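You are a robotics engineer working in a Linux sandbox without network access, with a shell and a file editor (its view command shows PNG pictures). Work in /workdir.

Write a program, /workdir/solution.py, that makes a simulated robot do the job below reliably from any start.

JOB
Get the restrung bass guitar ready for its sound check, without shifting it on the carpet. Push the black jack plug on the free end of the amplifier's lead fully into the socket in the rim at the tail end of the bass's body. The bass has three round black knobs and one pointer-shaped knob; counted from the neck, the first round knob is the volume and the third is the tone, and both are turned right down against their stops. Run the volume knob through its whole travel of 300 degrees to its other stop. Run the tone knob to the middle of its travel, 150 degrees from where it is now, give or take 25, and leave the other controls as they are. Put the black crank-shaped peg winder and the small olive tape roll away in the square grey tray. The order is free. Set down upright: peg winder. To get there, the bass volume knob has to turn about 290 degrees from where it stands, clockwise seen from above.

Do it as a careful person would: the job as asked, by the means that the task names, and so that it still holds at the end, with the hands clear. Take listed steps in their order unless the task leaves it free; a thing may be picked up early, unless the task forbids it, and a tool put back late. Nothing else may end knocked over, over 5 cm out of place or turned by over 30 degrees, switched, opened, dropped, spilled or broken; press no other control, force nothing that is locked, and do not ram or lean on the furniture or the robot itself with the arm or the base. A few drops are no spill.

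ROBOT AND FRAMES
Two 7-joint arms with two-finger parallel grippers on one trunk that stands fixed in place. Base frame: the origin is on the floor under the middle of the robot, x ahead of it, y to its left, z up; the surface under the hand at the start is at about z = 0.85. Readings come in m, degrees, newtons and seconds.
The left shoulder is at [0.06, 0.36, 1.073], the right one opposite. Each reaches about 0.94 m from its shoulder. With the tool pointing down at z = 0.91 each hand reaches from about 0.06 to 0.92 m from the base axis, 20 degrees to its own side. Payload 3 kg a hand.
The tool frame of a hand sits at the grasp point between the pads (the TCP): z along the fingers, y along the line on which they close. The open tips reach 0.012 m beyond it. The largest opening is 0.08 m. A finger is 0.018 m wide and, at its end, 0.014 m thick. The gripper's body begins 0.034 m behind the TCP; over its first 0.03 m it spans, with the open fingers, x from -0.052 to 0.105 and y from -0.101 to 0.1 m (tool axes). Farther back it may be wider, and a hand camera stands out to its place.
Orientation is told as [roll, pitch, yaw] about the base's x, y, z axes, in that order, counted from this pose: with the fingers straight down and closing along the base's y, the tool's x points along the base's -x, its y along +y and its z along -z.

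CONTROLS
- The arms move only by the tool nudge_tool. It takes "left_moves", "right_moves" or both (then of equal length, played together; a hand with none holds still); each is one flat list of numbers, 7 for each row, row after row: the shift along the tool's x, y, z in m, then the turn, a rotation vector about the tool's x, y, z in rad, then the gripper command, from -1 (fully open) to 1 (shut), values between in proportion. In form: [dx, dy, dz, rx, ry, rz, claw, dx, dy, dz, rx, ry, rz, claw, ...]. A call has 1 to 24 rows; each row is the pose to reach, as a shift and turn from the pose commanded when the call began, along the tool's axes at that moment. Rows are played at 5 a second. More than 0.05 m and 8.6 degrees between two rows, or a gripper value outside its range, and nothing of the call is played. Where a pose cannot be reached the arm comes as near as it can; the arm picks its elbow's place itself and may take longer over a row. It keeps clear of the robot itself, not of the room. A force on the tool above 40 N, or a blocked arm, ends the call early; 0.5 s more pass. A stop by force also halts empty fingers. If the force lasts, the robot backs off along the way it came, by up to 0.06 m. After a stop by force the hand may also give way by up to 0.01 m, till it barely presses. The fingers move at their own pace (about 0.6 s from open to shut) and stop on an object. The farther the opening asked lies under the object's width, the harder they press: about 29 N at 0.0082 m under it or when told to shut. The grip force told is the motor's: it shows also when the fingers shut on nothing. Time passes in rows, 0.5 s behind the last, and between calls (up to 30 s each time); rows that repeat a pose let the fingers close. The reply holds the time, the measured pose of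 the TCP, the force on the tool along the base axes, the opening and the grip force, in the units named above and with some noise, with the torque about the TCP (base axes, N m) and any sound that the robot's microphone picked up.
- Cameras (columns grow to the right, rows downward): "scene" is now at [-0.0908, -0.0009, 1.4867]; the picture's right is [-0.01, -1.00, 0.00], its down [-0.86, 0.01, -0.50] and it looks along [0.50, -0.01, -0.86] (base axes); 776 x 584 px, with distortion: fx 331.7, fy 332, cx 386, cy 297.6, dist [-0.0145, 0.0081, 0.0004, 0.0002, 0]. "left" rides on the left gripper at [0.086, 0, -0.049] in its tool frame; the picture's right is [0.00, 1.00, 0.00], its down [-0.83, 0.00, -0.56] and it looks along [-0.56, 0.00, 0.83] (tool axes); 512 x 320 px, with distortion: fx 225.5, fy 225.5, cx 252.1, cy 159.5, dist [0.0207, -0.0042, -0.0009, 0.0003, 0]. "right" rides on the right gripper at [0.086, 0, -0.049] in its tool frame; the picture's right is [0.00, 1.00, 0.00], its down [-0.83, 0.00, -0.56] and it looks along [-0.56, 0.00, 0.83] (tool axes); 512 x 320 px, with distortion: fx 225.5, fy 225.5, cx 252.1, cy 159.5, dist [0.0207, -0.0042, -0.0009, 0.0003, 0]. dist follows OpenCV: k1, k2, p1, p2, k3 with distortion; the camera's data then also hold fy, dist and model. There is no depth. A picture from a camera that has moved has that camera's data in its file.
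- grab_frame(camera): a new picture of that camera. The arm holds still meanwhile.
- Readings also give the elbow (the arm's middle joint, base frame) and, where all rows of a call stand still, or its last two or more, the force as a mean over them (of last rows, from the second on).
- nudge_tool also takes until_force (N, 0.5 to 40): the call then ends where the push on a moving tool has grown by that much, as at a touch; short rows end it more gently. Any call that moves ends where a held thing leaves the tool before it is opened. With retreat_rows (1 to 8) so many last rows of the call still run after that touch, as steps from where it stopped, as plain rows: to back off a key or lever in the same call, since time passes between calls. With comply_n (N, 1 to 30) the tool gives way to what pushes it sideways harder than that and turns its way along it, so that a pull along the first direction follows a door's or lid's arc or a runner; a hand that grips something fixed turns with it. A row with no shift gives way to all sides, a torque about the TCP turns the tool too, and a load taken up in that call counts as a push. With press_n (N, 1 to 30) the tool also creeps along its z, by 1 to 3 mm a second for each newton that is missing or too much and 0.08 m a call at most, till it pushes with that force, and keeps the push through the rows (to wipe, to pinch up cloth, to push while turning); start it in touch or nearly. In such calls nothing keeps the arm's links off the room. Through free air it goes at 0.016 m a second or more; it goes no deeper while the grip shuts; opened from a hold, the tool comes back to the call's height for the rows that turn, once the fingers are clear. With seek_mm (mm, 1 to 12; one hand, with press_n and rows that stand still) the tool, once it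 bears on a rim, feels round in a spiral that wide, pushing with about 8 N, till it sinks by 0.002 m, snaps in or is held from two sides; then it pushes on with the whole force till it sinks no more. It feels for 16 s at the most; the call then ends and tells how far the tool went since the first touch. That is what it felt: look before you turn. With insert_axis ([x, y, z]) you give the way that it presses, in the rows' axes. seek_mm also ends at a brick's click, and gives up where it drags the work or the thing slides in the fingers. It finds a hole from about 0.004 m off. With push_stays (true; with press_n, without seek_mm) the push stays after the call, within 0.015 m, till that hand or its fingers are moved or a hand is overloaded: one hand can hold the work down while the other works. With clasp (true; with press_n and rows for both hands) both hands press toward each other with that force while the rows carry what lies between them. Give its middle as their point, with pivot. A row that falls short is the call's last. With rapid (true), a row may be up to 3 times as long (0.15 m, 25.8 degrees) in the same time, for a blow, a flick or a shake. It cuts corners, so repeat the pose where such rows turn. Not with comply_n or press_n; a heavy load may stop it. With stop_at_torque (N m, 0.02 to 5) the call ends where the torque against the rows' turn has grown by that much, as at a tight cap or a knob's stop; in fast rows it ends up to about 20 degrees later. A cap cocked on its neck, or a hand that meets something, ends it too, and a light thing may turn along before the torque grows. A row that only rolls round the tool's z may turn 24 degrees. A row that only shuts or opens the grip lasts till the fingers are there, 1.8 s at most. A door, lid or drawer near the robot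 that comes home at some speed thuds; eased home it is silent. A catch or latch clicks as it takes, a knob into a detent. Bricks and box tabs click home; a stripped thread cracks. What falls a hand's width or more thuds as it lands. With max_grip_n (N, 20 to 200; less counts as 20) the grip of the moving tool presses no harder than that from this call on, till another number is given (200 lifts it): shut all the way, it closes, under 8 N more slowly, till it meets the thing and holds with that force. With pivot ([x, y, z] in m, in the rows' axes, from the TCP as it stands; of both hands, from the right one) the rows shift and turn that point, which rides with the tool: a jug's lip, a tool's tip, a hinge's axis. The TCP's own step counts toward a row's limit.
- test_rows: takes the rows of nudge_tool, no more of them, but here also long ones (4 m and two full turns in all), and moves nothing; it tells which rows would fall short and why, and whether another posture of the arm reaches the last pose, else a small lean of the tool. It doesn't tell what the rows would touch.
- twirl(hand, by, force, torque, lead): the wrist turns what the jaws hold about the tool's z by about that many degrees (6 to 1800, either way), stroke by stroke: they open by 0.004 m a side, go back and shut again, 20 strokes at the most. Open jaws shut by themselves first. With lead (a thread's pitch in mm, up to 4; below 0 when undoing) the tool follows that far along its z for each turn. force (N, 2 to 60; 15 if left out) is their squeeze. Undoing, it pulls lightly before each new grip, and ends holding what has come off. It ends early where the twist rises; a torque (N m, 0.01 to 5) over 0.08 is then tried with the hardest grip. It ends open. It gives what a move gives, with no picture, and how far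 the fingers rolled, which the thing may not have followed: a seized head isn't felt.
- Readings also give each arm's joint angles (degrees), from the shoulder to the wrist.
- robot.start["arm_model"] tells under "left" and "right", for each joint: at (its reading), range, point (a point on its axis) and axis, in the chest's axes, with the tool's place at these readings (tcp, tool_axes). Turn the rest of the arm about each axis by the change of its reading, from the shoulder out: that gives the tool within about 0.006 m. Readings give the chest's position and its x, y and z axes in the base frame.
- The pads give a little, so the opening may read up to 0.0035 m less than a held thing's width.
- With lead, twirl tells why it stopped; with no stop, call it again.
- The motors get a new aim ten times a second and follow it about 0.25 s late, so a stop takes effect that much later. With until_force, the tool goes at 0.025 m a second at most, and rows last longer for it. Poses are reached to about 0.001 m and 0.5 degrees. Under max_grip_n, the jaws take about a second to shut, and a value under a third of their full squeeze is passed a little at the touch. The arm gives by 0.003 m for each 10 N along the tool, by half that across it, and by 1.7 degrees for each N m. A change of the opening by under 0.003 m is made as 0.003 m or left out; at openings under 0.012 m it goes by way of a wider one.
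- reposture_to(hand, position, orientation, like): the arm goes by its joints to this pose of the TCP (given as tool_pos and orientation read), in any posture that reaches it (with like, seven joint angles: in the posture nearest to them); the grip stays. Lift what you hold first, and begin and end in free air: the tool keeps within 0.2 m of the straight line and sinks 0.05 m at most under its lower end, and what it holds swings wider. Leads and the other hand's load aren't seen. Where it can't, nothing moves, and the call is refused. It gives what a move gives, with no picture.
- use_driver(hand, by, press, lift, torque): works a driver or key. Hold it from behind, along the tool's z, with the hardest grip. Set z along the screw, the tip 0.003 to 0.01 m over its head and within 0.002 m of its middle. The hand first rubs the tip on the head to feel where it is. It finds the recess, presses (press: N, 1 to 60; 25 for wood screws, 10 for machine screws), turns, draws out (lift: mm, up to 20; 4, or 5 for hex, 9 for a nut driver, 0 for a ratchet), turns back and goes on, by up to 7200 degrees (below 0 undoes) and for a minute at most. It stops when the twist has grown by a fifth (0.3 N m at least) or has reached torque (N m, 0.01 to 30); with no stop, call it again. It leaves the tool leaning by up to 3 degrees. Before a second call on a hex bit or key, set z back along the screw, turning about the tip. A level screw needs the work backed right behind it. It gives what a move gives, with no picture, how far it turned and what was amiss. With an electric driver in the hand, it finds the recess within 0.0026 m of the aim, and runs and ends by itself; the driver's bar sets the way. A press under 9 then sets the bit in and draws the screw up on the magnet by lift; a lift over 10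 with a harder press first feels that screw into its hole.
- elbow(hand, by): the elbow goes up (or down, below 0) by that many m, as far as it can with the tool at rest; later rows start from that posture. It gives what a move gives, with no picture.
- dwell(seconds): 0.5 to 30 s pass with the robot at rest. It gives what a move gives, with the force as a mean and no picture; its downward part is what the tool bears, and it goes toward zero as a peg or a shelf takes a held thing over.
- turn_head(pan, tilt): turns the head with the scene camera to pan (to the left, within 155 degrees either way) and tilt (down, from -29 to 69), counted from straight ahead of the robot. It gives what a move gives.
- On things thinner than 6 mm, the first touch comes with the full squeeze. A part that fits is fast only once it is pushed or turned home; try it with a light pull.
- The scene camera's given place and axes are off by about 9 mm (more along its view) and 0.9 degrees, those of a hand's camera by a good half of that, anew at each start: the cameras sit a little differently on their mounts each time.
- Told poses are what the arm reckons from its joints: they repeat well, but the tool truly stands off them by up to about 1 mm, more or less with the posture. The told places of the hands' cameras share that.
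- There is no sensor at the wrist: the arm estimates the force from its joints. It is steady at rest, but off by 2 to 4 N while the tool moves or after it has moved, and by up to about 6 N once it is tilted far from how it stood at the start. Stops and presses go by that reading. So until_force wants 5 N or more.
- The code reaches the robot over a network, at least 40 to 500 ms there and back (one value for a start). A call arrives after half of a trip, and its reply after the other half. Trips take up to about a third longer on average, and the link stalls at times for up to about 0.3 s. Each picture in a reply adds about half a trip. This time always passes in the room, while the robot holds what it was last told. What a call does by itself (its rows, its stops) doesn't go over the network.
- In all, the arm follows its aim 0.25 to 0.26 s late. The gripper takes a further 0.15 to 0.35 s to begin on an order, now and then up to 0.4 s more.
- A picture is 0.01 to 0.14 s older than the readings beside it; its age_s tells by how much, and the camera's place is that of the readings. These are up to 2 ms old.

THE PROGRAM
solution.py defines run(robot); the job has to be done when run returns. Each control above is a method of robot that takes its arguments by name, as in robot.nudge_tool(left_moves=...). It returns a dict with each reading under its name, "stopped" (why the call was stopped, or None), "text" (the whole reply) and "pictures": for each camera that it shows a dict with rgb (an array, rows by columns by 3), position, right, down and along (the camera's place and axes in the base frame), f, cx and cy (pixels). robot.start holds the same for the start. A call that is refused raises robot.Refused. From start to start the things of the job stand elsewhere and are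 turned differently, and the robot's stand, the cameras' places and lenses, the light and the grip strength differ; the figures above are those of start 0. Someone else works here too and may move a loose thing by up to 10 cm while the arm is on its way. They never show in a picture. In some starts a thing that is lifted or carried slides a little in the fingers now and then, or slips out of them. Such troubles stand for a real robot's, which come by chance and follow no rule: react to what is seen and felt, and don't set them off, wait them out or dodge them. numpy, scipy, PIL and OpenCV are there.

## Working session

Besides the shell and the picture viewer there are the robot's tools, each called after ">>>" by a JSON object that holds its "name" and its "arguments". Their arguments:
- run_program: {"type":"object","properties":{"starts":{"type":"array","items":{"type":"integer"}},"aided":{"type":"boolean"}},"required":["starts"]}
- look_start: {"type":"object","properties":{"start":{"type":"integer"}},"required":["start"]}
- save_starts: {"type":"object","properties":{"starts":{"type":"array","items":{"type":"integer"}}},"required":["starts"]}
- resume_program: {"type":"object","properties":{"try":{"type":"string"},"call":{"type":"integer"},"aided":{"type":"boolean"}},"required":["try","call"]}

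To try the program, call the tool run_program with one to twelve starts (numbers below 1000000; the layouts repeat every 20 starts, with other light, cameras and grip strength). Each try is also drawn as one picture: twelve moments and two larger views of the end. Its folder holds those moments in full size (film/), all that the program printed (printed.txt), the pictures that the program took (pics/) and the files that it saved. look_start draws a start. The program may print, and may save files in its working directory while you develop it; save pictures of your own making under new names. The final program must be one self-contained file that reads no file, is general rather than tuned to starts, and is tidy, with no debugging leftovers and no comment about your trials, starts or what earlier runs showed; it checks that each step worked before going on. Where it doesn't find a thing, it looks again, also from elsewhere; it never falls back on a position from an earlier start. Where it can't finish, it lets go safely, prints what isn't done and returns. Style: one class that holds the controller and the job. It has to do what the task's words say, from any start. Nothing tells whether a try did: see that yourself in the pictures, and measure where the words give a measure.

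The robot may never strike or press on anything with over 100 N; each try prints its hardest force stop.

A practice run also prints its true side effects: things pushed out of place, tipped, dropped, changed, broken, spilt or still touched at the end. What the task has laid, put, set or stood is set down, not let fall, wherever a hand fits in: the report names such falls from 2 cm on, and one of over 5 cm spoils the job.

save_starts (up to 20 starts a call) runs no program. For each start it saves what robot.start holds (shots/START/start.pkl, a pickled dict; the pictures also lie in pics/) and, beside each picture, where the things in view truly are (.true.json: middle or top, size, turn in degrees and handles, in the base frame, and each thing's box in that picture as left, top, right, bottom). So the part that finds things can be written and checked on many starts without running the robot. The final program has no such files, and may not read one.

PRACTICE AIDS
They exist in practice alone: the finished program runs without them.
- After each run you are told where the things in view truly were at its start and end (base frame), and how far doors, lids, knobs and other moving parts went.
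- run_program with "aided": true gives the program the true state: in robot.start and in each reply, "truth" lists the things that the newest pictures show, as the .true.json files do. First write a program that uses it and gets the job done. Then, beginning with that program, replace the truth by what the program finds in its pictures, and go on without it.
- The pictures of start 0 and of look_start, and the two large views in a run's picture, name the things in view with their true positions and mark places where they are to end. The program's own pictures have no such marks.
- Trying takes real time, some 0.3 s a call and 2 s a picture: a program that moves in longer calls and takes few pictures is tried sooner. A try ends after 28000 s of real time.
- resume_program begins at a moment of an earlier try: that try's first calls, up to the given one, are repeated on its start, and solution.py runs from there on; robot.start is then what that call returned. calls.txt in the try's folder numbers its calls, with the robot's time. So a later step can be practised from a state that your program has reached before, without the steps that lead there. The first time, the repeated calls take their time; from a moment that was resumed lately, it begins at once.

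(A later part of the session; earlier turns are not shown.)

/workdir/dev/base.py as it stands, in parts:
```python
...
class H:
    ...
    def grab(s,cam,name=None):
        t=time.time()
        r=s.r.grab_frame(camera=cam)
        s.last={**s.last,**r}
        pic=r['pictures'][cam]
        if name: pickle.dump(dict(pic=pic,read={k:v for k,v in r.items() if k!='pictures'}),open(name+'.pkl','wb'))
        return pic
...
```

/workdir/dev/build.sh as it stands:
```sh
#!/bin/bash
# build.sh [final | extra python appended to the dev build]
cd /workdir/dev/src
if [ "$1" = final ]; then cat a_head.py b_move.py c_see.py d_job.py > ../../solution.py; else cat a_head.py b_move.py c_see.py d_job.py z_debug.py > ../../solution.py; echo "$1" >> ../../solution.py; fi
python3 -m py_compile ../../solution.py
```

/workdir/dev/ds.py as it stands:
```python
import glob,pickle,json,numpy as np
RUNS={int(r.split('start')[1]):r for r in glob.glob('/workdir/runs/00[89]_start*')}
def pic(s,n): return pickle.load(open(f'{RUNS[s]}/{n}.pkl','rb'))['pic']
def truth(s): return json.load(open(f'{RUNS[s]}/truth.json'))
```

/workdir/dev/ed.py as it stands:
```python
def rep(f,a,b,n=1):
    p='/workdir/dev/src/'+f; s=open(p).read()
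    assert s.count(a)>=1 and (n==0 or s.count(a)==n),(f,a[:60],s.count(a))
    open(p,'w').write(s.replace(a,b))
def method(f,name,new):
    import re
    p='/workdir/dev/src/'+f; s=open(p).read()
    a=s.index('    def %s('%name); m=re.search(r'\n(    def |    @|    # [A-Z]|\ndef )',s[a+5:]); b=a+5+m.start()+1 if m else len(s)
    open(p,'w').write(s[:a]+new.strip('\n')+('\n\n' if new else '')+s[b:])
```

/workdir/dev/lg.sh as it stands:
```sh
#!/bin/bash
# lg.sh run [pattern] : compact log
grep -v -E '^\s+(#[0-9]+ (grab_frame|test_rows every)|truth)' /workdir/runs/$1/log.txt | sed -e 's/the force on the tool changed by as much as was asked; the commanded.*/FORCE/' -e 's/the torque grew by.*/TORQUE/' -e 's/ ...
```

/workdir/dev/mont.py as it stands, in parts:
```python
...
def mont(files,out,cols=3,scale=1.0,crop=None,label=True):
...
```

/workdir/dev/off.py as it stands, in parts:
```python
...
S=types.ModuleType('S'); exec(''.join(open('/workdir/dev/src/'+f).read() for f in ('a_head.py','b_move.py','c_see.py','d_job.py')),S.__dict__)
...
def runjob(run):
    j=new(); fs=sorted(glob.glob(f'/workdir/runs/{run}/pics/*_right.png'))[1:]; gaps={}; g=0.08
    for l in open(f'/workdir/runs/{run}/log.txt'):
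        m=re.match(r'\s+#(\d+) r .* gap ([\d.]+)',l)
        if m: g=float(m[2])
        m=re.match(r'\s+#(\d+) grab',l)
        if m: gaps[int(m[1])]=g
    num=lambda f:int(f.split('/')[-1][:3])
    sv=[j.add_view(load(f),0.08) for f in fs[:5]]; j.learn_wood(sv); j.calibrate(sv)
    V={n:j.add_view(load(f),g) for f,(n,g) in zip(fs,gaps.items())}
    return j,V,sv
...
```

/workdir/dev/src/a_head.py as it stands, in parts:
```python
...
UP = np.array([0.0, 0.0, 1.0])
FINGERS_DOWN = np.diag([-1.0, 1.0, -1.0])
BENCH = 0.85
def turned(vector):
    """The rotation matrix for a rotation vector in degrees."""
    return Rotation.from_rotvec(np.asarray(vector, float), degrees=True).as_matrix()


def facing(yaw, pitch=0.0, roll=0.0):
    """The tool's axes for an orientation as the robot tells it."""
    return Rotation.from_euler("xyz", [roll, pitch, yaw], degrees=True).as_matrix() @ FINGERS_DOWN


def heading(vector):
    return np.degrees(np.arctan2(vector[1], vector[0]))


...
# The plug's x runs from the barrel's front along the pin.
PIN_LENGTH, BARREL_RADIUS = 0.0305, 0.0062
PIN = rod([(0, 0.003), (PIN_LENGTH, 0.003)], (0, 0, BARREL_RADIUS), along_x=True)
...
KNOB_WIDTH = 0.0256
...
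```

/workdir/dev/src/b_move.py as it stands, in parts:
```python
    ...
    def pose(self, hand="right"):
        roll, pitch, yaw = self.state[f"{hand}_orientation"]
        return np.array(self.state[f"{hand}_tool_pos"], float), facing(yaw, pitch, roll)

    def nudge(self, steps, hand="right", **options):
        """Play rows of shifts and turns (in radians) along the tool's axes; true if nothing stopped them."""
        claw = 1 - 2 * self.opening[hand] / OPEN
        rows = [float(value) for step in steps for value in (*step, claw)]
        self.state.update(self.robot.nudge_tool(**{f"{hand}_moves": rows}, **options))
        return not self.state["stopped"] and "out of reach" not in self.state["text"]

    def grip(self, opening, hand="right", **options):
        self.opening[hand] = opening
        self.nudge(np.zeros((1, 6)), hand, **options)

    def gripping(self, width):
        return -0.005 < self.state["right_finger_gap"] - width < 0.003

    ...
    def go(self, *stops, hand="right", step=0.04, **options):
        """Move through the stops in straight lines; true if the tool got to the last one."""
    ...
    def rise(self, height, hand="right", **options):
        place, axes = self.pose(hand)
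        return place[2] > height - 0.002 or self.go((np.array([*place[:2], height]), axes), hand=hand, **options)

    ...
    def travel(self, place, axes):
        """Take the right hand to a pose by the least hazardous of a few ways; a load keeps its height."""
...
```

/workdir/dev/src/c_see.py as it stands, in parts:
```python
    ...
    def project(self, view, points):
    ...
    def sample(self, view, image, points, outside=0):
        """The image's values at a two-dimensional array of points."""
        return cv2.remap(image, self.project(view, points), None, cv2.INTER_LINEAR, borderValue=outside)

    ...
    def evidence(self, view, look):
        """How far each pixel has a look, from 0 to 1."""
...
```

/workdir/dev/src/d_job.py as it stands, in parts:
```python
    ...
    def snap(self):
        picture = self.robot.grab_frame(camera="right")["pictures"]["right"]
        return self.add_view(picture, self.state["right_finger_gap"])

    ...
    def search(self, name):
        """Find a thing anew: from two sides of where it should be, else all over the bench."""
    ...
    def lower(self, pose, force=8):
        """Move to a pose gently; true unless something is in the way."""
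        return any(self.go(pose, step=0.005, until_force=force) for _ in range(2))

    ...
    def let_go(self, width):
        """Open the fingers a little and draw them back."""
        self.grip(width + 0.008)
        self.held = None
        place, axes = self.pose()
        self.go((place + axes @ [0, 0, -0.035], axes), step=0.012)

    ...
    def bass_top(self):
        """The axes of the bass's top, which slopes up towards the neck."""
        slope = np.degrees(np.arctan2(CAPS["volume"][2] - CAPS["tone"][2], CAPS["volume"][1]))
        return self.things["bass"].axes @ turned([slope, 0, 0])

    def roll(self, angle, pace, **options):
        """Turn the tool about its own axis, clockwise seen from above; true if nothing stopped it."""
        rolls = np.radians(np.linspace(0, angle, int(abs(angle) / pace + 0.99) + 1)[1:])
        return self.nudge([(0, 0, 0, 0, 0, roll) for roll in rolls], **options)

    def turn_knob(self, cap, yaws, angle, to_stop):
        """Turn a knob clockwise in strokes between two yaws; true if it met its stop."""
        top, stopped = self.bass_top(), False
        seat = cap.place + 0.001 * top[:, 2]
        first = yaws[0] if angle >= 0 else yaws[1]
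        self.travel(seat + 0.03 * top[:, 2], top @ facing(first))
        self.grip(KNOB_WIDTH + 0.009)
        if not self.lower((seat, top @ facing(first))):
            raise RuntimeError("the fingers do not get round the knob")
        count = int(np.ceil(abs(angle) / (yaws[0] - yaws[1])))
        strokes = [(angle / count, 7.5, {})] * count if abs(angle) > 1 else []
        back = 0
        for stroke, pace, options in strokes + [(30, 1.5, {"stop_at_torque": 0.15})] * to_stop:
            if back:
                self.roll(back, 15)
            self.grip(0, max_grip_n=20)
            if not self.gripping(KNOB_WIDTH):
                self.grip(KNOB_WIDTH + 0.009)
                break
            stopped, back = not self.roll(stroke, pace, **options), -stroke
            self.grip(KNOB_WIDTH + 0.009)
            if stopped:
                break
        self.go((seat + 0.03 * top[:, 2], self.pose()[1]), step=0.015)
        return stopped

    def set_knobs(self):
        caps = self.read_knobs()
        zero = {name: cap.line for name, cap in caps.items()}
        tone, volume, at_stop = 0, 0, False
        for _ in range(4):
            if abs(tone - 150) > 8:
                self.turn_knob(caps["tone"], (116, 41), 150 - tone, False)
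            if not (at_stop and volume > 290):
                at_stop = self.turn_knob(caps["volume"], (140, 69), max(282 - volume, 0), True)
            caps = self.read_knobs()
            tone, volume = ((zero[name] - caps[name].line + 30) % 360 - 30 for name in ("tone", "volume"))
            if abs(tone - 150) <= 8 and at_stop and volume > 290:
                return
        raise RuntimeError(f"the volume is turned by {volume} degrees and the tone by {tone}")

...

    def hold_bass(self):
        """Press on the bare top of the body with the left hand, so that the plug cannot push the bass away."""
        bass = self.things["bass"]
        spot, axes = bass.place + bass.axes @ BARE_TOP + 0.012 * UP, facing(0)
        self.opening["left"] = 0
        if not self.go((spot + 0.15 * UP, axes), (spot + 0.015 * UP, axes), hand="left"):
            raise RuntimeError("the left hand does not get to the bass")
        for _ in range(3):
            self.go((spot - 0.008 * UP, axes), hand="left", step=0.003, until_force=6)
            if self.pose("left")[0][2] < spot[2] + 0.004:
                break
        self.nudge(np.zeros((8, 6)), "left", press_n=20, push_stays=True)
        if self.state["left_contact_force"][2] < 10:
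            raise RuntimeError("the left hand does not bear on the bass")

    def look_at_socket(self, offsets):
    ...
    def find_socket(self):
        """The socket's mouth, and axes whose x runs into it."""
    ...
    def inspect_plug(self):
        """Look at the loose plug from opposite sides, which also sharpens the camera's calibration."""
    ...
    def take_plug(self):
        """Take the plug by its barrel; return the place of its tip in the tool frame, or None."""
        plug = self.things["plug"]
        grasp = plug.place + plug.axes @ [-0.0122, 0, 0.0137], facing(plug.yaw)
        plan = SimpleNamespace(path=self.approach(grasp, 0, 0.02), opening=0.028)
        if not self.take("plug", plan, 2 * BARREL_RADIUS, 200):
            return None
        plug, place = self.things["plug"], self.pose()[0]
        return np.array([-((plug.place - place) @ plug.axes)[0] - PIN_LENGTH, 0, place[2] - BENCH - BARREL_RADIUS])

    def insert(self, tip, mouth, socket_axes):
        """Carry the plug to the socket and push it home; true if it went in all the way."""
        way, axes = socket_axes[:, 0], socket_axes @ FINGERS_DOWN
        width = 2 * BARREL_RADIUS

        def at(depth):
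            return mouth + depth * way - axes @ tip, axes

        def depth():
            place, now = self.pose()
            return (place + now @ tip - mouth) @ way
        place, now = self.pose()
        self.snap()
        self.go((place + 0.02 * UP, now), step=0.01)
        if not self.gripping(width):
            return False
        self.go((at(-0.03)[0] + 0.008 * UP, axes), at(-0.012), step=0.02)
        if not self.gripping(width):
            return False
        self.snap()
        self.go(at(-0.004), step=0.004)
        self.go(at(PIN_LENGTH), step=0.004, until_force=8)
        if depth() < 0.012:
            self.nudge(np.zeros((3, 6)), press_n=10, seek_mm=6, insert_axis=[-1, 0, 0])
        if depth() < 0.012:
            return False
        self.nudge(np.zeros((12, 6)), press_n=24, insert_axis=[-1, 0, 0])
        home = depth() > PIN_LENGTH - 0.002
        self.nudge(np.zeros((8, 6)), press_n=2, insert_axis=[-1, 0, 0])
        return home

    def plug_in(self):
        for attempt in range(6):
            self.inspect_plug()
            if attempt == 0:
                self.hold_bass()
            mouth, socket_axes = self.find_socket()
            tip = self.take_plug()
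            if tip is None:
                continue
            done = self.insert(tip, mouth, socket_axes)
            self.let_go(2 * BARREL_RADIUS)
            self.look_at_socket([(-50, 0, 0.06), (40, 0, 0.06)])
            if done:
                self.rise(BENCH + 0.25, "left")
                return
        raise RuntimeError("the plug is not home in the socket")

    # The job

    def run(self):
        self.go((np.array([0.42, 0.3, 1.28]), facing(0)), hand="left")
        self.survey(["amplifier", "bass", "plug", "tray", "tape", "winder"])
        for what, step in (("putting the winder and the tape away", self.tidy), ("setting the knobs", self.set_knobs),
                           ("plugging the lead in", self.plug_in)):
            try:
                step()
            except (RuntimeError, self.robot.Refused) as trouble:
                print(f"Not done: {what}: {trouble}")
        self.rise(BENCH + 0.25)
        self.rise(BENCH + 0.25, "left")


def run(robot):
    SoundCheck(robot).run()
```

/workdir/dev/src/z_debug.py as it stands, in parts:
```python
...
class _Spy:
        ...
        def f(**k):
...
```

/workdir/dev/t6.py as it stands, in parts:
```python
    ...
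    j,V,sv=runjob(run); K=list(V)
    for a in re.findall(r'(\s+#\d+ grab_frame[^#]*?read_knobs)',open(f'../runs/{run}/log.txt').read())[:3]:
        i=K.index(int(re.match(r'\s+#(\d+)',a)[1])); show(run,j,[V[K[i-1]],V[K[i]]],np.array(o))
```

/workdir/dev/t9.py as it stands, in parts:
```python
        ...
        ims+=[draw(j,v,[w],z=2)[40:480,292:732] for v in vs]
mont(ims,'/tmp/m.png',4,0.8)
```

```bash
cd /workdir/dev; for r in 42 44 47; do echo == $r; W=165 ./lg.sh 013_start$r | awk '/read_knobs/{c++} c>=2' | grep -E " l \[|hold_bass|find_socket|take_plug|insert|gap 0.01|gap 0.02|stopped" | head -24; done; grep -h -E "stopped" ../runs/013*/log.txt | grep -v -E "as much as was asked|torque grew" | cut -c1-260
```

```text
== 42
   #101 r [0.7239,-0.1013,0.9116] [-3.4,-3.1,140.8] F[2.3,1.8,-1.9] M0.06 gap 0.0255 {'max_grip_n': 20} 
   #102 r [0.7237,-0.1011,0.9116] [-3.0,-3.3,131.5] F[-2.4,-1.3,0.8] M0.04 gap 0.0256 {'stop_at_torque': 0.15} stopped in row 8 (right hand): TORQUE
   #116 l [0.5523,-0.1163,0.9252] [-0.1,0.1,0.1] F[2.2,3.6,-2.0] M0.08 gap 0.0  
   #117 l [0.5511,-0.1162,0.9094] [0.0,0.1,0.1] F[-0.3,2.1,-1.0] M0.12 gap 0.0 {'until_force': 6} stopped in row 7 (left hand): FORCE
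   #118 l [0.5514,-0.1164,0.9092] [0.1,-0.2,0.1] F[-5.7,5.6,20.0] M0.11 gap 0.0 {'press_n': 20,'push_stays': True} 
  194.8 hold_bass() -> None
  205.2 find_socket() -> [[0.7671,-0.2433,0.868],arr]
   #129 r [0.6341,-0.4011,0.8636] [0.0,0.0,-0.1] F[-1.0,-0.6,-0.2] M0.11 gap 0.0278 {'until_force': 8} 
   #130 r [0.6343,-0.4014,0.8633] [-0.5,0.0,-0.1] F[-1.7,-1.0,0.4] M0.11 gap 0.0112 {'max_grip_n': 200} 
  214.7 take_plug() -> [-0.0424,0.0,0.0071]
   #132 r [0.6336,-0.4018,0.8834] [-0.5,0.0,-0.1] F[-0.8,0.5,-1.8] M-0.02 gap 0.0112  
   #133 r [0.8005,-0.2863,0.8727] [-0.1,-3.4,127.9] F[-1.8,-1.1,0.3] M-0.05 gap 0.0112  
   #135 r [0.7959,-0.2796,0.8724] [-0.2,-3.3,128.3] F[-1.1,-1.1,-0.3] M0.04 gap 0.0112  
   #136 r [0.7799,-0.2585,0.8746] [-0.2,-3.4,128.4] F[-2.3,-0.6,-0.2] M-0.01 gap 0.0112 {'until_force': 8} stopped in row 9 (right hand): FORCE
   #137 r [0.7785,-0.2565,0.8754] [-0.4,-2.7,127.6] F[24.5,-12.2,-5.8] M-0.04 gap 0.0112 {'press_n': 24,'insert_axis': [-1,0,0]} heard: snap
   #138 r [0.7787,-0.2564,0.8752] [-0.1,-3.1,127.9] F[2.1,-1.5,1.0] M-0.12 gap 0.0112 {'press_n': 2,'insert_axis': [-1,0,0]} 
  229.0 insert() -> False
   #139 r [0.7778,-0.256,0.8738] [0.3,-3.4,128.4] F[-1.6,-0.1,-0.2] M-0.02 gap 0.0203  
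   #140 r [0.7797,-0.2578,0.9087] [0.3,-3.4,128.4] F[-0.8,-1.0,-2.0] M-0.02 gap 0.0203  
   #179 l [0.5534,-0.1168,0.9093] [-0.1,-0.2,0.2] F[1.5,2.4,-3.4] M0.05 gap 0.0  left hand out of reach,approached as far as the arm can: row 1 (row 1: the arm would
== 44
   #113 l [0.5533,-0.1105,0.9239] [0.0,0.0,0.1] F[0.3,-1.0,-1.0] M-0.06 gap 0.0  
   #114 l [0.5541,-0.1106,0.9097] [0.0,0.0,0.1] F[0.5,0.5,-0.7] M0.15 gap 0.0 {'until_force': 6} stopped in row 7 (left hand): FORCE
   #115 l [0.5541,-0.1107,0.9095] [0.2,-0.2,0.1] F[-6.2,6.5,21.1] M0.16 gap 0.0 {'press_n': 20,'push_stays': True} 
  192.1 hold_bass() -> None
  203.2 find_socket() -> [[0.7697,-0.241,0.868],arr]
   #126 r [0.637,-0.3979,0.864] [-0.2,0.1,0.4] F[0.3,-0.2,0.2] M0.15 gap 0.028 {'until_force': 8} 
   #127 r [0.6365,-0.3979,0.8647] [-0.2,0.0,0.4] F[0.7,-0.4,0.4] M0.07 gap 0.011 {'max_grip_n': 200} 
  213.4 take_plug() -> [-0.043,0.0,0.0085]
   #129 r [0.6366,-0.3977,0.8839] [-0.2,0.0,0.4] F[0.8,1.4,-1.8] M-0.14 gap 0.011  
   #130 r [0.8028,-0.2852,0.8735] [-0.1,-3.6,127.4] F[1.3,1.8,-0.1] M0.13 gap 0.011  
   #132 r [0.7985,-0.2781,0.8742] [-0.1,-3.3,127.7] F[1.4,0.7,-0.7] M0.09 gap 0.011  
   #133 r [0.779,-0.2554,0.8767] [-0.1,-3.4,127.7] F[1.6,-1.7,0.6] M0.1 gap 0.011 {'until_force': 8} stopped in row 9 (right hand): FORCE
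   #134 r [0.7777,-0.2544,0.877] [-0.2,-2.5,127.3] F[20.8,-14.3,-3.6] M0.11 gap 0.011 {'press_n': 24,'insert_axis': [-1,0,0]} heard: snap
   #135 r [0.7779,-0.2543,0.8768] [0.1,-3.0,127.7] F[-0.7,-4.3,1.8] M0.13 gap 0.011 {'press_n': 2,'insert_axis': [-1,0,0]} 
  229.0 insert() -> False
   #136 r [0.7781,-0.2547,0.8767] [0.1,-3.0,127.8] F[3.1,0.8,-0.9] M0.1 gap 0.021  
   #137 r [0.7801,-0.2538,0.91] [0.1,-3.0,127.8] F[0.5,1.3,0.2] M0.01 gap 0.021  
   #176 l [0.5567,-0.1112,0.9094] [0.1,-0.3,0.3] F[-0.1,-0.4,2.7] M0.1 gap 0.0  left hand out of reach,approached as far as the arm can: row 1 (row 1: the arm would 
== 47
   #103 l [0.5552,-0.1163,0.9251] [0.2,0.1,0.1] F[0.7,0.5,0.8] M0.04 gap 0.0  
   #104 l [0.555,-0.1169,0.909] [0.2,0.0,0.1] F[0.3,-0.4,-0.7] M-0.09 gap 0.0 {'until_force': 6} stopped in row 8 (left hand): FORCE
   #105 l [0.5549,-0.1169,0.9089] [0.0,-0.4,0.2] F[-3.5,4.4,19.7] M-0.06 gap 0.0 {'press_n': 20,'push_stays': True} 
  179.6 hold_bass() -> None
  190.4 find_socket() -> [[0.7701,-0.2447,0.868],arr]
   #116 r [0.6379,-0.4027,0.8637] [0.1,0.2,-0.3] F[-1.1,0.2,-0.2] M0.16 gap 0.0277 {'until_force': 8} 
   #117 r [0.6374,-0.4025,0.8631] [0.1,0.2,-0.3] F[0.1,0.7,0.3] M0.12 gap 0.0114 {'max_grip_n': 200} 
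  200.6 take_plug() -> [-0.0423,0.0,0.0069]
   #119 r [0.6376,-0.4027,0.8832] [0.1,0.2,-0.3] F[0.5,0.5,-1.5] M-0.1 gap 0.0114  
   #120 r [0.8038,-0.2888,0.8727] [0.0,-2.9,127.6] F[-0.6,-1.3,-2.1] M0.08 gap 0.0114  
   #122 r [0.7988,-0.281,0.8721] [-0.3,-3.3,128.1] F[-0.9,-1.4,-2.6] M0.05 gap 0.0114  
   #123 r [0.778,-0.2553,0.8746] [0.0,-3.4,128.0] F[0.9,-3.7,1.1] M0.06 gap 0.0114 {'until_force': 8} 
   #124 r [0.7765,-0.2535,0.8757] [-0.1,-2.6,127.7] F[20.9,-13.7,-2.3] M0.07 gap 0.0114 {'press_n': 24,'insert_axis': [-1,0,0]} heard: snap
   #125 r [0.7767,-0.2535,0.8755] [0.2,-3.1,128.0] F[-0.7,-3.2,2.9] M0.0 gap 0.011 {'press_n': 2,'insert_axis': [-1,0,0]} 
  215.9 insert() -> True
   #126 r [0.7758,-0.2524,0.8743] [0.2,-3.1,127.9] F[-0.2,-0.7,-0.9] M-0.01 gap 0.0201  
   #127 r [0.777,-0.2543,0.9093] [0.1,-3.0,128.0] F[0.6,-1.2,-3.1] M-0.05 gap 0.0201  
   #133 l [0.556,-0.1159,1.0877] [-0.2,-0.2,0.1] F[0.3,-0.8,-1.8] M-0.02 gap 0.0  
   #135 l [0.5561,-0.1162,1.1002] [-0.2,-0.2,0.2] F[0.0,-0.6,0.1] M0.07 gap 0.0  
   #166 r [0.5239, -0.238, 1.152] [-0.1, 8.9, -8.5] F[-1.8, -1.2, -1.7] M0.01 gap 0.0798  right hand out of reach, approached as far as the arm can: row 11 (row 11: the arm would meet the other arm; short by 0.022 m and 5.0 degrees) || the left wrist leant on 
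   #163 r [0.5254, -0.2334, 1.1524] [0.1, 9.2, -7.8] F[5.0, -0.9, 0.5] M-0.2 gap 0.08  right hand out of reach, approached as far as the arm can: row 11 (row 11: the arm would meet the other arm; short by 0.019 m and 5.0 degrees) || the left wrist leant on som
   #153 r [0.5245, -0.2367, 1.1525] [0.1, 9.1, -8.4] F[-0.9, -0.1, 1.1] M-0.08 gap 0.0799  right hand out of reach, approached as far as the arm can: row 11 (row 11: the arm would meet the other arm; short by 0.026 m and 6.0 degrees) || the left wrist leant on
```

```bash
cd /workdir/dev; cat > t10.py <<'E'
from off import *
ims=[]
for s in range(42,50):
    run='013_start%d'%s; j,V,sv=runjob(run); L=open(f'../runs/{run}/log.txt').read()
    ks=[int(k) for k in re.findall(r'#(\d+) grab',L[L.index('take_plug'):])[:2]]
    ims.append(np.hstack([cv2.resize(V[k].rgb[170:320,210:290],None,fx=2.4,fy=2.4,interpolation=cv2.INTER_CUBIC) for k in ks]))
    print(s,re.findall(r'find_socket.*|take_plug.*|insert\(.*',L)[:3],[re.search(r'#%d grab.*\n\s+truth (jack[^;]*)'%k,L) and re.search(r'#%d grab.*\n\s+truth (jack[^;]*)'%k,L)[1] for k in ks], re.search(r'#\d+ r (\[[^\]]*\]).*press_n.: 24',L)[1])
mont(ims,'/tmp/m.png',4,1.0)
E
rm -f /tmp/m.png; python3 t10.py | cut -c1-300
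```

```text
42 ['find_socket() -> [[0.7671, -0.2433, 0.868], arr]', 'take_plug() -> [-0.0424, 0.0, 0.0071]', 'insert() -> False'] ['jack [0.633, -0.403, 0.857] -91.0 90', 'jack [0.801, -0.288, 0.866] 37.0 93'] [0.7785, -0.2565, 0.8754]
43 ['find_socket() -> [[0.7177, -0.1924, 0.868], arr]', 'take_plug() -> [-0.0424, 0.0, 0.0067]', 'insert() -> False'] ['jack [0.583, -0.35, 0.856] -90.0 90', 'jack [0.752, -0.236, 0.866] 37.0 93'] [0.7284, -0.2061, 0.8752]
44 ['find_socket() -> [[0.7697, -0.241, 0.868], arr]', 'take_plug() -> [-0.043, 0.0, 0.0085]', 'insert() -> False'] ['jack [0.632, -0.399, 0.856] -90.0 89', 'jack [0.804, -0.289, 0.865] 37.0 93'] [0.7777, -0.2544, 0.877]
45 ['find_socket() -> [[0.7673, -0.1943, 0.868], arr]', 'take_plug() -> [-0.0423, 0.0, 0.0072]', 'insert() -> False'] ['jack [0.633, -0.35, 0.857] -90.0 90', 'jack [0.8, -0.237, 0.865] 37.0 93'] [0.7793, -0.2083, 0.8754]
46 ['find_socket() -> [[0.7673, -0.243, 0.868], arr]', 'take_plug() -> [-0.0432, 0.0, 0.0077]', 'insert() -> False'] ['jack [0.633, -0.4, 0.856] -90.0 90', 'jack [0.801, -0.286, 0.867] 37.0 93'] [0.7797, -0.2591, 0.8757]
47 ['find_socket() -> [[0.7701, -0.2447, 0.868], arr]', 'take_plug() -> [-0.0423, 0.0, 0.0069]', 'insert() -> True'] ['jack [0.632, -0.403, 0.856] -90.0 91', 'jack [0.806, -0.293, 0.866] 37.0 94'] [0.7765, -0.2535, 0.8757]
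48 ['find_socket() -> [[0.7187, -0.2451, 0.868], arr]', 'take_plug() -> [-0.042, 0.0, 0.0076]', 'insert() -> True'] ['jack [0.582, -0.402, 0.856] -90.0 90', 'jack [0.754, -0.29, 0.865] 37.0 92'] [0.7268, -0.2548, 0.8766]
49 ['find_socket() -> [[0.7703, -0.2434, 0.868], arr]', 'take_plug() -> [-0.0423, 0.0, 0.007]', 'insert() -> True'] ['jack [0.633, -0.4, 0.857] -91.0 90', 'jack [0.806, -0.29, 0.864] 37.0 93'] [0.7776, -0.255, 0.875]
```

```bash
cd /workdir/dev; cat > t10.py <<'E'
from off import *
ims=[]
for s in range(42,50,2):
    run='013_start%d'%s; j,V,sv=runjob(run); L=open(f'../runs/{run}/log.txt').read()
    m=np.array(eval(re.search(r'find_socket.. -> \[(\[.*?\])',L)[1]))
    ks=[int(k) for k in re.findall(r'#(\d+) grab',L[:L.index('find_socket')])[-2:]]+[int(k) for k in re.findall(r'#(\d+) grab',L[L.index('insert()'):])[:2]]
    for k in ks:
        u=j.project(V[k],m); im=cv2.getRectSubPix(V[k].rgb,(90,70),(float(u[0]),float(u[1])))
        im=cv2.resize(im,None,fx=4,fy=4,interpolation=cv2.INTER_CUBIC); cv2.circle(im,(180,140),2,(255,0,0),-1); ims.append(im)
mont(ims,'/tmp/m.png',4,1.0)
E
rm -f /tmp/m.png; python3 t10.py | cut -c1-300
```

```text
(no output)
```

View /tmp/m.png

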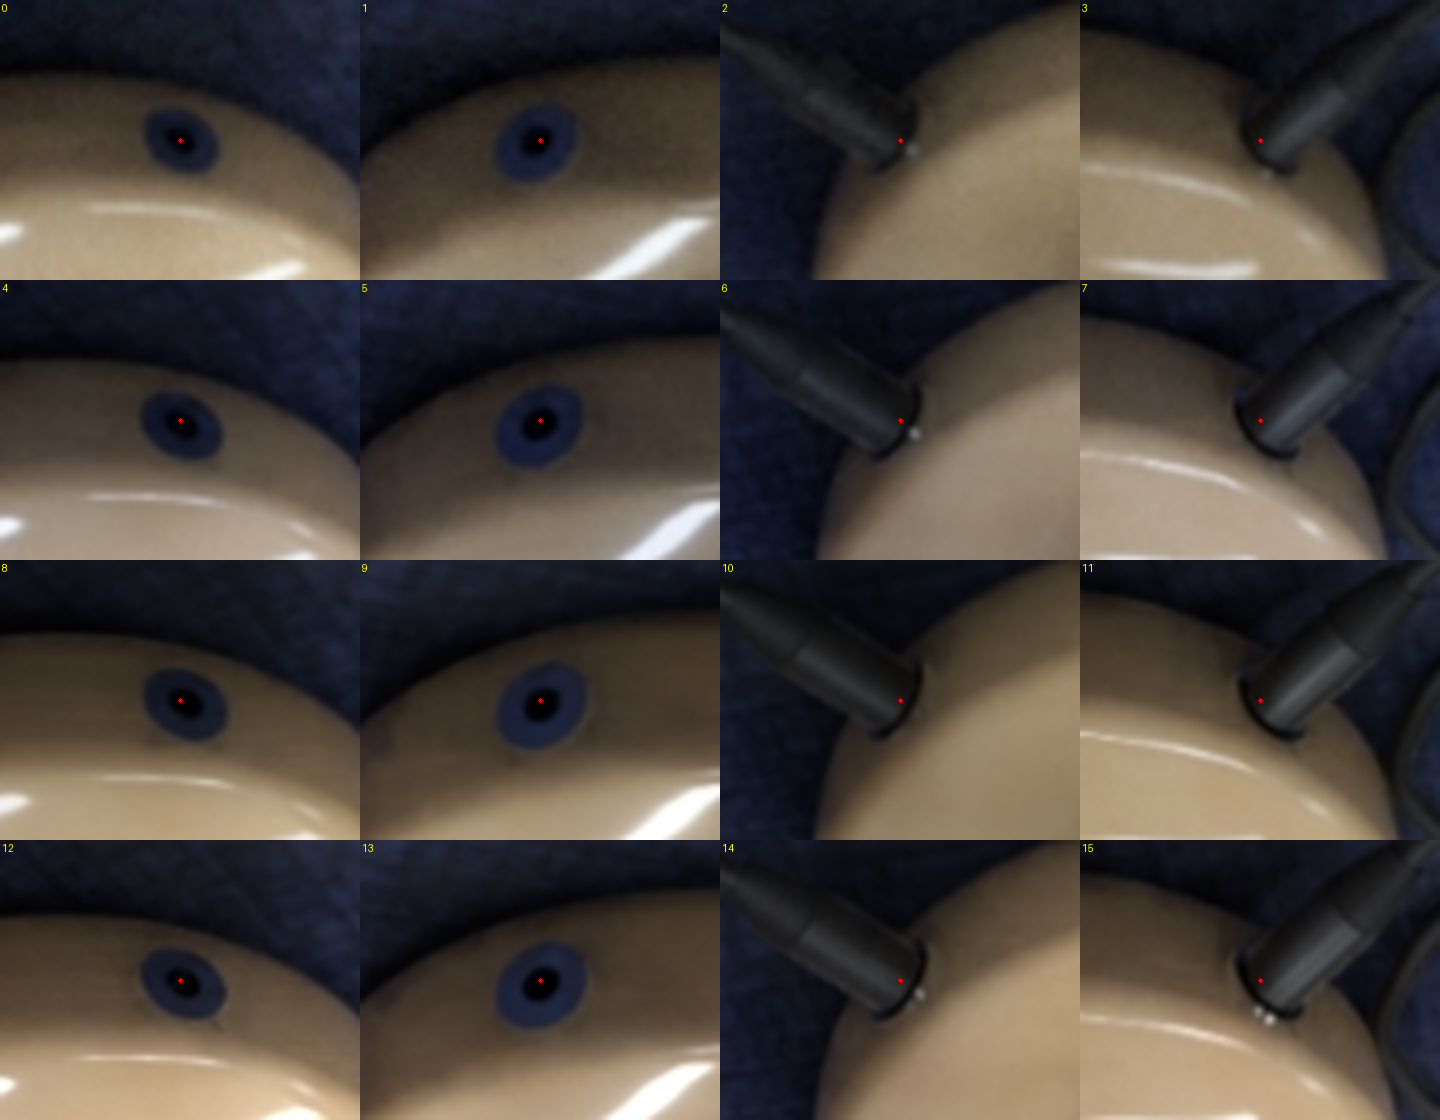

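```bash
cd /workdir/dev; for r in ../runs/013*; do echo $r $(grep -E "still_there|take\(|seek" $r/log.txt | grep -v -E "> True" | cut -c1-40 | head -4| xargs) $(grep -c stow $r/log.txt); done; grep -h -o "heard: .*" ../runs/013*/log.txt | sort | uniq -c;  grep -h -A3 -E "seek\(\[(winder|tape)" ../runs/013*/log.txt | grep -o " q0\.[0-9]*" | sort | uniq -c | xargs; W=150 ./lg.sh 013_start42 | sed -n 18,62p
```

```text
../runs/013_start42 249.2 seek([plug]) -> False 255.9 seek([plug]) -> False 261.0 seek([plug]) -> False 278.4 seek([plug]) -> False 2
../runs/013_start43 249.7 seek([plug]) -> False 256.2 seek([plug]) -> False 261.3 seek([plug]) -> False 279.0 seek([plug]) -> False 2
../runs/013_start44 29.7 take([tape]) -> False 251.0 seek([plug]) -> False 257.5 seek([plug]) -> False 262.5 seek([plug]) -> False 3
../runs/013_start45 295.1 seek([plug]) -> False 302.4 seek([plug]) -> False 309.3 seek([plug]) -> False 328.8 seek([plug]) -> False 2
../runs/013_start46 233.9 seek([plug]) -> False 239.9 seek([plug]) -> False 244.1 seek([plug]) -> False 260.8 seek([plug]) -> False 2
../runs/013_start47 2
../runs/013_start48 2
../runs/013_start49 2
      8 heard: snap
1 q0.51 1 q0.57 2 q0.62 1 q0.64 1 q0.65 1 q0.66 2 q0.67 1 q0.68 1 q0.72 1 q0.73 1 q0.74 2 q0.76 2 q0.77 1 q0.78 1 q0.79 1 q0.80 4 q0.82 1 q0.83 1 q0.84 3 q0.85 2 q0.86 1 q0.88 1 q0.93
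           = Thing([0.5006,-0.6534,0.85] -163 q0.78 c379)
   16.5 grasps([tape]) -> [Plan({'cost': 0.457,'pitch': 0,'yaw': 0.0})]
   16.5 grasps([winder]) -> [Plan({'cost': 0.131,'pitch': 0,'yaw': -72.884})]
   #13 r [0.4005,-0.7281,0.961] [-0.1,0.1,-0.4] F[-0.8,0.0,-0.6] M0.04 gap 0.08  
   24.9 still_there([tape]) -> True
           = Thing([0.3994,-0.7282,0.85] 0 q0.93 c262)
   #15 r [0.3993,-0.7285,0.8892] [-0.2,0.0,0.3] F[-0.5,1.4,-0.8] M0.1 gap 0.043  
   #17 r [0.3996,-0.7275,0.8646] [-0.2,0.0,0.3] F[-0.6,-0.6,-1.3] M0.09 gap 0.043 {'until_force': 8} 
   #18 r [0.3997,-0.7277,0.8645] [0.3,0.0,0.2] F[-0.8,-1.0,-1.4] M0.1 gap 0.0264 {'max_grip_n': 20} 
   29.8 take([tape]) -> True
           = Thing([0.3994,-0.7282,0.85] 0 q0.93 c262)
   #19 r [0.3994,-0.7273,0.9] [0.3,0.0,0.2] F[-1.1,-1.0,-0.8] M-0.01 gap 0.0264  
   #21 r [0.4738,-0.5249,0.8988] [0.0,0.0,-52.2] F[-0.5,-1.5,-0.7] M-0.04 gap 0.0264  
   33.9 seek([tray]) -> True
           = Thing([0.4833,-0.5374,0.85] 38 q0.75 c3149)
   33.9 still_there([tray]) -> True
           = Thing([0.4833,-0.5374,0.85] 38 q0.75 c3149)
   #23 r [0.4725,-0.5236,0.8826] [0.0,0.1,-52.7] F[-0.6,-2.0,-0.4] M0.03 gap 0.0264  
   #24 r [0.4729,-0.5239,0.8685] [0.1,0.1,-52.7] F[-0.5,-0.6,0.0] M0.05 gap 0.0264 {'until_force': 7} stopped in row 6 (right hand): FORCE
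   #25 r [0.473,-0.5229,0.8685] [-0.3,-0.3,-52.7] F[-0.7,-0.8,-0.3] M0.07 gap 0.0354  
   #26 r [0.4725,-0.5231,0.9035] [-0.3,-0.4,-52.7] F[-1.2,-0.8,-0.3] M-0.02 gap 0.0354  
   39.6 stow([tape]) -> None
   #27 r [0.4722,-0.5237,0.96] [0.3,-0.4,-52.7] F[-0.6,-0.3,-2.0] M0.03 gap 0.08  
   #28 r [0.4728,-0.5237,0.9943] [-0.3,0.0,-39.7] F[-0.8,0.5,-0.6] M0.0 gap 0.08  
   #30 r [0.4728,-0.5238,0.9935] [0.4,0.1,39.9] F[-0.6,1.0,-1.4] M-0.05 gap 0.08  
   45.0 seek([tray]) -> True
           = Thing([0.4842,-0.5385,0.85] 38 q0.92 c4917)
   45.0 seek([tape]) -> True
           = Thing([0.4726,-0.5263,0.854] 0 q0.84 c342)
   45.0 search([tape]) -> None
   45.0 grasps([winder]) -> [Plan({'cost': 1.816,'pitch': 0,'yaw': -72.884})]
   #33 r [0.5001,-0.653,0.9645] [0.2,0.1,-73.0] F[-0.7,0.1,-0.8] M0.05 gap 0.08  
   49.4 still_there([winder]) -> True
           = Thing([0.5005,-0.6524,0.85] -161 q0.91 c710)
   #35 r [0.5005,-0.6526,0.9441] [0.1,-0.3,-72.8] F[-2.1,0.9,-0.7] M-0.03 gap 0.0499  
   #37 r [0.5009,-0.6527,0.9099] [-0.2,-0.2,-72.8] F[-0.8,-0.3,-0.6] M-0.06 gap 0.029 {'until_force': 8} 
   #38 r [0.501,-0.6526,0.9101] [-0.3,-0.1,-72.8] F[-0.8,-0.4,-0.4] M-0.08 gap 0.0135 {'max_grip_n': 200} 
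   54.4 take([winder]) -> True
           = Thing([0.5005,-0.6524,0.85] -161 q0.91 c710)
   #39 r [0.5003,-0.6525,0.945] [-0.4,-0.1,-72.8] F[-2.0,0.6,-1.6] M0.1 gap 0.0135  
   #41 r [0.4807,-0.5718,0.945] [0.3,-0.1,-52.4] F[-0.7,-1.6,-1.6] M-0.06 gap 0.0135  
   57.0 still_there([tray]) -> True
           = Thing([0.4833,-0.5372,0.85] 38 q0.91 c4608)
   #43 r [0.4791,-0.5722,0.9283] [0.0,0.3,-51.9] F[0.1,-0.7,-0.8] M0.09 gap 0.0135  
   #44 r [0.4793,-0.5707,0.9141] [0.2,-0.2,-52.4] F[-1.5,-1.2,1.7] M0.13 gap 0.0135 {'until_force': 7} 
```

```bash
cd /workdir/dev; sed -n '/grasps(\[winder/,/stow/p' ../runs/013_start44/log.txt | head -24 | cut -c1-200; cat > t10.py <<'E'
from off import *
j,V,sv=runjob('013_start44'); ks=list(V)[5:9]; print(ks)
mont([V[k].rgb for k in ks],'/tmp/m.png',2,1.0)
E
rm -f /tmp/m.png; python3 t10.py
```

```text
   17.4 grasps([winder]) -> [Plan({'cost': 0.085, 'pitch': 0, 'yaw': -49.793})]
   #12 test_rows every row is in reach
   #13 r [0.4515, -0.7692, 0.9604] [0.0, 0.1, -0.2] F[1.4, 0.7, -1.1] M0.02 gap 0.08  
   #14 grab_frame 
        truth jack [0.633, -0.4, 0.856] -90.0 90; peg [0.408, -0.469, 0.887] -141.0 0; tape [0.451, -0.77, 0.859] -168.0 0; grey [0.466, -0.603, 0.862] 130.0 0
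   26.0 still_there([tape]) -> True
           = Thing([0.4525, -0.7684, 0.85] 0 q0.89 c286)
   #15 r [0.4528, -0.7677, 0.8881] [0.0, -0.2, 0.0] F[0.4, -0.2, 0.4] M0.11 gap 0.043  
   #16 grab_frame 
        truth jack [0.633, -0.4, 0.856] -90.0 90; peg [0.408, -0.469, 0.887] -141.0 0; tape [0.417, -0.856, 0.859] -169.0 0; grey [0.466, -0.603, 0.862] 130.0 0
   #17 r [0.4523, -0.7694, 0.9606] [-0.1, 0.2, 0.0] F[1.1, 1.0, -1.7] M-0.07 gap 0.043  
   29.7 take([tape]) -> False
           = Thing([0.4525, -0.7684, 0.85] 0 q0.89 c286)
   29.7 stow([tape]) -> None
   33.9 grasps([winder]) -> [Plan({'cost': 0.085, 'pitch': 0, 'yaw': -49.793})]
   #22 test_rows every row is in reach
   #23 r [0.4187, -0.8546, 0.9596] [-0.2, 0.4, -15.0] F[2.9, 1.0, 0.1] M0.02 gap 0.08  
   #24 grab_frame 
        truth jack [0.633, -0.4, 0.856] -90.0 90; peg [0.408, -0.469, 0.887] -141.0 0; tape [0.417, -0.856, 0.859] -169.0 0; grey [0.466, -0.603, 0.862] 130.0 0
   36.9 still_there([tape]) -> True
           = Thing([0.4186, -0.8542, 0.85] 0 q0.89 c285)
   #25 r [0.4187, -0.8543, 0.8898] [0.0, -0.1, -14.9] F[1.7, 0.1, 0.3] M0.05 gap 0.043  
   #26 grab_frame 
        truth jack [0.633, -0.4, 0.856] -90.0 90; peg [0.408, -0.469, 0.887] -141.0 0; tape [0.417, -0.856, 0.859] -169.0 0; grey [0.466, -0.603, 0.862] 130.0 0
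[14, 16, 19, 21]
```

```bash
cd /workdir/dev; python3 - <<'E'
from ed import *
method('d_job.py','turn_knob','''
    def turn_knob(self, cap, yaws, angle, to_stop):
        """Turn a knob clockwise in strokes between two yaws; true if it met its stop.

        The last degrees before a stop go slowly, and a stop that is felt too early is tried again.
        """
        top, stopped = self.bass_top(), False
        seat = cap.place + 0.001 * top[:, 2]
        quick = max(angle - 18, 0) if to_stop else angle
        axes = top @ facing(yaws[0] if quick >= 0 else yaws[1])
        self.travel(seat + 0.03 * top[:, 2], axes)
        self.grip(KNOB_WIDTH + 0.009)
        if not self.lower((seat, axes)):
            raise RuntimeError("the fingers do not get round the knob")
        count = int(np.ceil(abs(quick) / (yaws[0] - yaws[1])))
        strokes = [(quick / count, 7.5, {}) for _ in range(count)] + [(30, 1.5, {"stop_at_torque": 0.15})] * 3 * to_stop
        rolled = 0
        for stroke, pace, options in strokes:
            if abs(rolled) > 0.5:
                self.roll(-rolled, 15)
            self.grip(0, max_grip_n=20)
            if not self.gripping(KNOB_WIDTH):
                self.grip(KNOB_WIDTH + 0.009)
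                break
            before = self.pose()[1]
            stopped = not self.roll(stroke, pace, **options)
            rolled = heading((before.T @ self.pose()[1])[:, 0]) if stopped else stroke
            angle -= rolled
            self.grip(KNOB_WIDTH + 0.009)
            if stopped and angle < 1.5:
                break
        self.go((seat + 0.03 * top[:, 2], self.pose()[1]), step=0.015)
        return stopped
''')
rep('d_job.py','max(282 - volume, 0), True)','300 - volume, True)')
method('d_job.py','insert','''
    def insert(self, tip, mouth, socket_axes):
        """Carry the plug to the socket and slide its pin in; true if it is in up to the catch."""
        way, axes = socket_axes[:, 0], socket_axes @ FINGERS_DOWN

        def at(depth):
            return mouth + depth * way - axes @ tip, axes

        def depth():
            place, now = self.pose()
            return (place + now @ tip - mouth) @ way
        place, now = self.pose()
        self.snap()
        self.go((place + 0.02 * UP, now), (at(-0.03)[0] + 0.008 * UP, axes), at(-0.012), step=0.02)
        if self.gripping(BARREL_WIDTH):
            self.snap()
            self.go(at(PIN_LENGTH - 0.006), step=0.004, until_force=8)
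        if self.gripping(BARREL_WIDTH) and depth() < 0.012:
            self.nudge(np.zeros((3, 6)), press_n=10, seek_mm=7, insert_axis=[-1, 0, 0])
        if self.gripping(BARREL_WIDTH) and depth() > 0.012:
            return True
        if self.gripping(BARREL_WIDTH):
            place = at(-0.035)[0]
            self.go((place, axes), step=0.01)
            self.go((np.array([*place[:2], BENCH + BARREL_RADIUS + tip[2] - 0.001]), facing(heading(way))),
                    step=0.003, until_force=7)
        place, now = self.pose()
        self.things["plug"].place = np.array([*place[:2], BENCH])
        self.things["plug"].yaw = heading(-now[:, 0])
        self.let_go(BARREL_WIDTH)
        return False

    def push_home(self):
        """Push the plug past its catch while the left hand holds the bass, and ease off again."""
        try:
            self.hold_bass()
            for force in (22, 30):
                self.nudge(np.zeros((12, 6)), press_n=force, insert_axis=[-1, 0, 0])
                if "heard" in self.state["text"]:
                    break
            self.nudge(np.zeros((6, 6)), press_n=2, insert_axis=[-1, 0, 0])
        finally:
            self.park_left()

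    def plug_is_home(self, mouth, socket_axes):
        """Whether the barrel stands before the socket, with nothing of the pin to be seen."""
        axis = mouth + np.linspace(-0.018, -0.003, 16)[None, :, None] * socket_axes[:, 0]
        views = self.look_at_socket([(-50, 0, 0.06), (40, 0, 0.06)])[2]
        return True
''')
method('d_job.py','plug_in','''
    def plug_in(self):
        for _ in range(6):
            self.inspect_plug()
            socket = self.find_socket()
            tip = self.take_plug()
            if tip is None or not self.insert(tip, *socket):
                continue
            for _ in range(2):
                self.push_home()
                place, axes = self.pose()
                self.let_go(BARREL_WIDTH)
                if self.plug_is_home(*socket):
                    return
                self.travel(place + 0.035 * UP, axes)
                self.grip(0.026)
                self.lower((place + axes @ [0.004, 0, 0], axes))
                self.grip(0, max_grip_n=200)
                if not self.gripping(BARREL_WIDTH):
                    break
            self.let_go(BARREL_WIDTH)
        raise RuntimeError("the plug is not home in the socket")
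''')
rep('d_job.py','2 * BARREL_RADIUS','BARREL_WIDTH',0)
rep('a_head.py','PIN_LENGTH, BARREL_RADIUS = 0.0305, 0.0062','PIN_LENGTH, BARREL_RADIUS, BARREL_WIDTH = 0.0305, 0.0062, 0.0124')
rep('d_job.py','''        self.go((np.array([0.42, 0.3, 1.28]), facing(0)), hand="left")
''','''        self.park_left()
''')
rep('d_job.py','''        self.rise(BENCH + 0.25, "left")
''','')
rep('d_job.py','''    def hold_bass(self):''','''    def park_left(self):
        self.rise(BENCH + 0.2, "left")
        self.go((np.array([0.42, 0.3, 1.28]), facing(0)), hand="left")

    def hold_bass(self):''')
rep('d_job.py','self.nudge(np.zeros((8, 6)), "left", press_n=20, push_stays=True)','self.nudge(np.zeros((6, 6)), "left", press_n=20, comply_n=3, push_stays=True)')
rep('z_debug.py','def run(robot):','''def run(robot):''')
E
./build.sh; cat > t10.py <<'E'
from off import *
for s in range(42,50):
    run='013_start%d'%s; j,V,sv=runjob(run); L=open(f'../runs/{run}/log.txt').read()
    m=np.array(eval(re.search(r'find_socket.. -> \[(\[.*?\])',L)[1])); ax=S.turned([0,0,127.4])@S.turned([0,-3.3,0])
    ks=[int(k) for k in re.findall(r'#(\d+) grab',L[:L.index('find_socket')])[-2:]]+[int(k) for k in re.findall(r'#(\d+) grab',L[L.index('insert()'):])[:2]]
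    axis=m+np.linspace(-0.018,-0.003,16)[None,:,None]*ax[:,0]
    print(s,[tuple(round(float(f(j.sample(V[k],j.evidence(V[k],l),axis))),2) for l,f in (('dim',np.mean),('dim',np.min),('metal',np.max))) for k in ks])
E
python3 t10.py
```

```text
42 [(0.5, 0.0, 0.88), (0.62, 0.0, 0.74), (1.0, 1.0, 0.0), (1.0, 0.99, 0.01)]
43 [(0.55, 0.0, 0.57), (0.64, 0.0, 0.72), (1.0, 1.0, 0.0), (0.54, 0.44, 0.56)]
44 [(0.48, 0.0, 1.0), (0.56, 0.0, 0.89), (1.0, 1.0, 0.0), (1.0, 1.0, 0.0)]
45 [(0.53, 0.0, 0.91), (0.67, 0.0, 0.61), (0.96, 0.91, 0.09), (0.92, 0.85, 0.15)]
46 [(0.49, 0.0, 0.97), (0.66, 0.0, 0.61), (1.0, 1.0, 0.0), (1.0, 1.0, 0.0)]
47 [(0.53, 0.0, 0.72), (0.69, 0.0, 0.66), (0.86, 0.78, 0.22), (0.73, 0.62, 0.38)]
48 [(0.45, 0.0, 0.97), (0.68, 0.0, 0.97), (0.9, 0.8, 0.2), (1.0, 0.98, 0.02)]
49 [(0.52, 0.0, 0.53), (0.66, 0.0, 0.57), (1.0, 1.0, 0.0), (1.0, 0.99, 0.01)]
```

```bash
cd /workdir/dev; ./build.sh '
SoundCheck.tidy=lambda s:None
SoundCheck.set_knobs=lambda s:s.read_knobs()
_ph=SoundCheck.push_home; _ih=SoundCheck.plug_is_home; N=[0]
def ph(s):
    N[0]+=1
    if N[0]>1: _ph(s)
SoundCheck.push_home=ph
SoundCheck.plug_is_home=lambda s,*a:_ih(s,*a) and N[0]>1
'
```

```text
(no output)
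```

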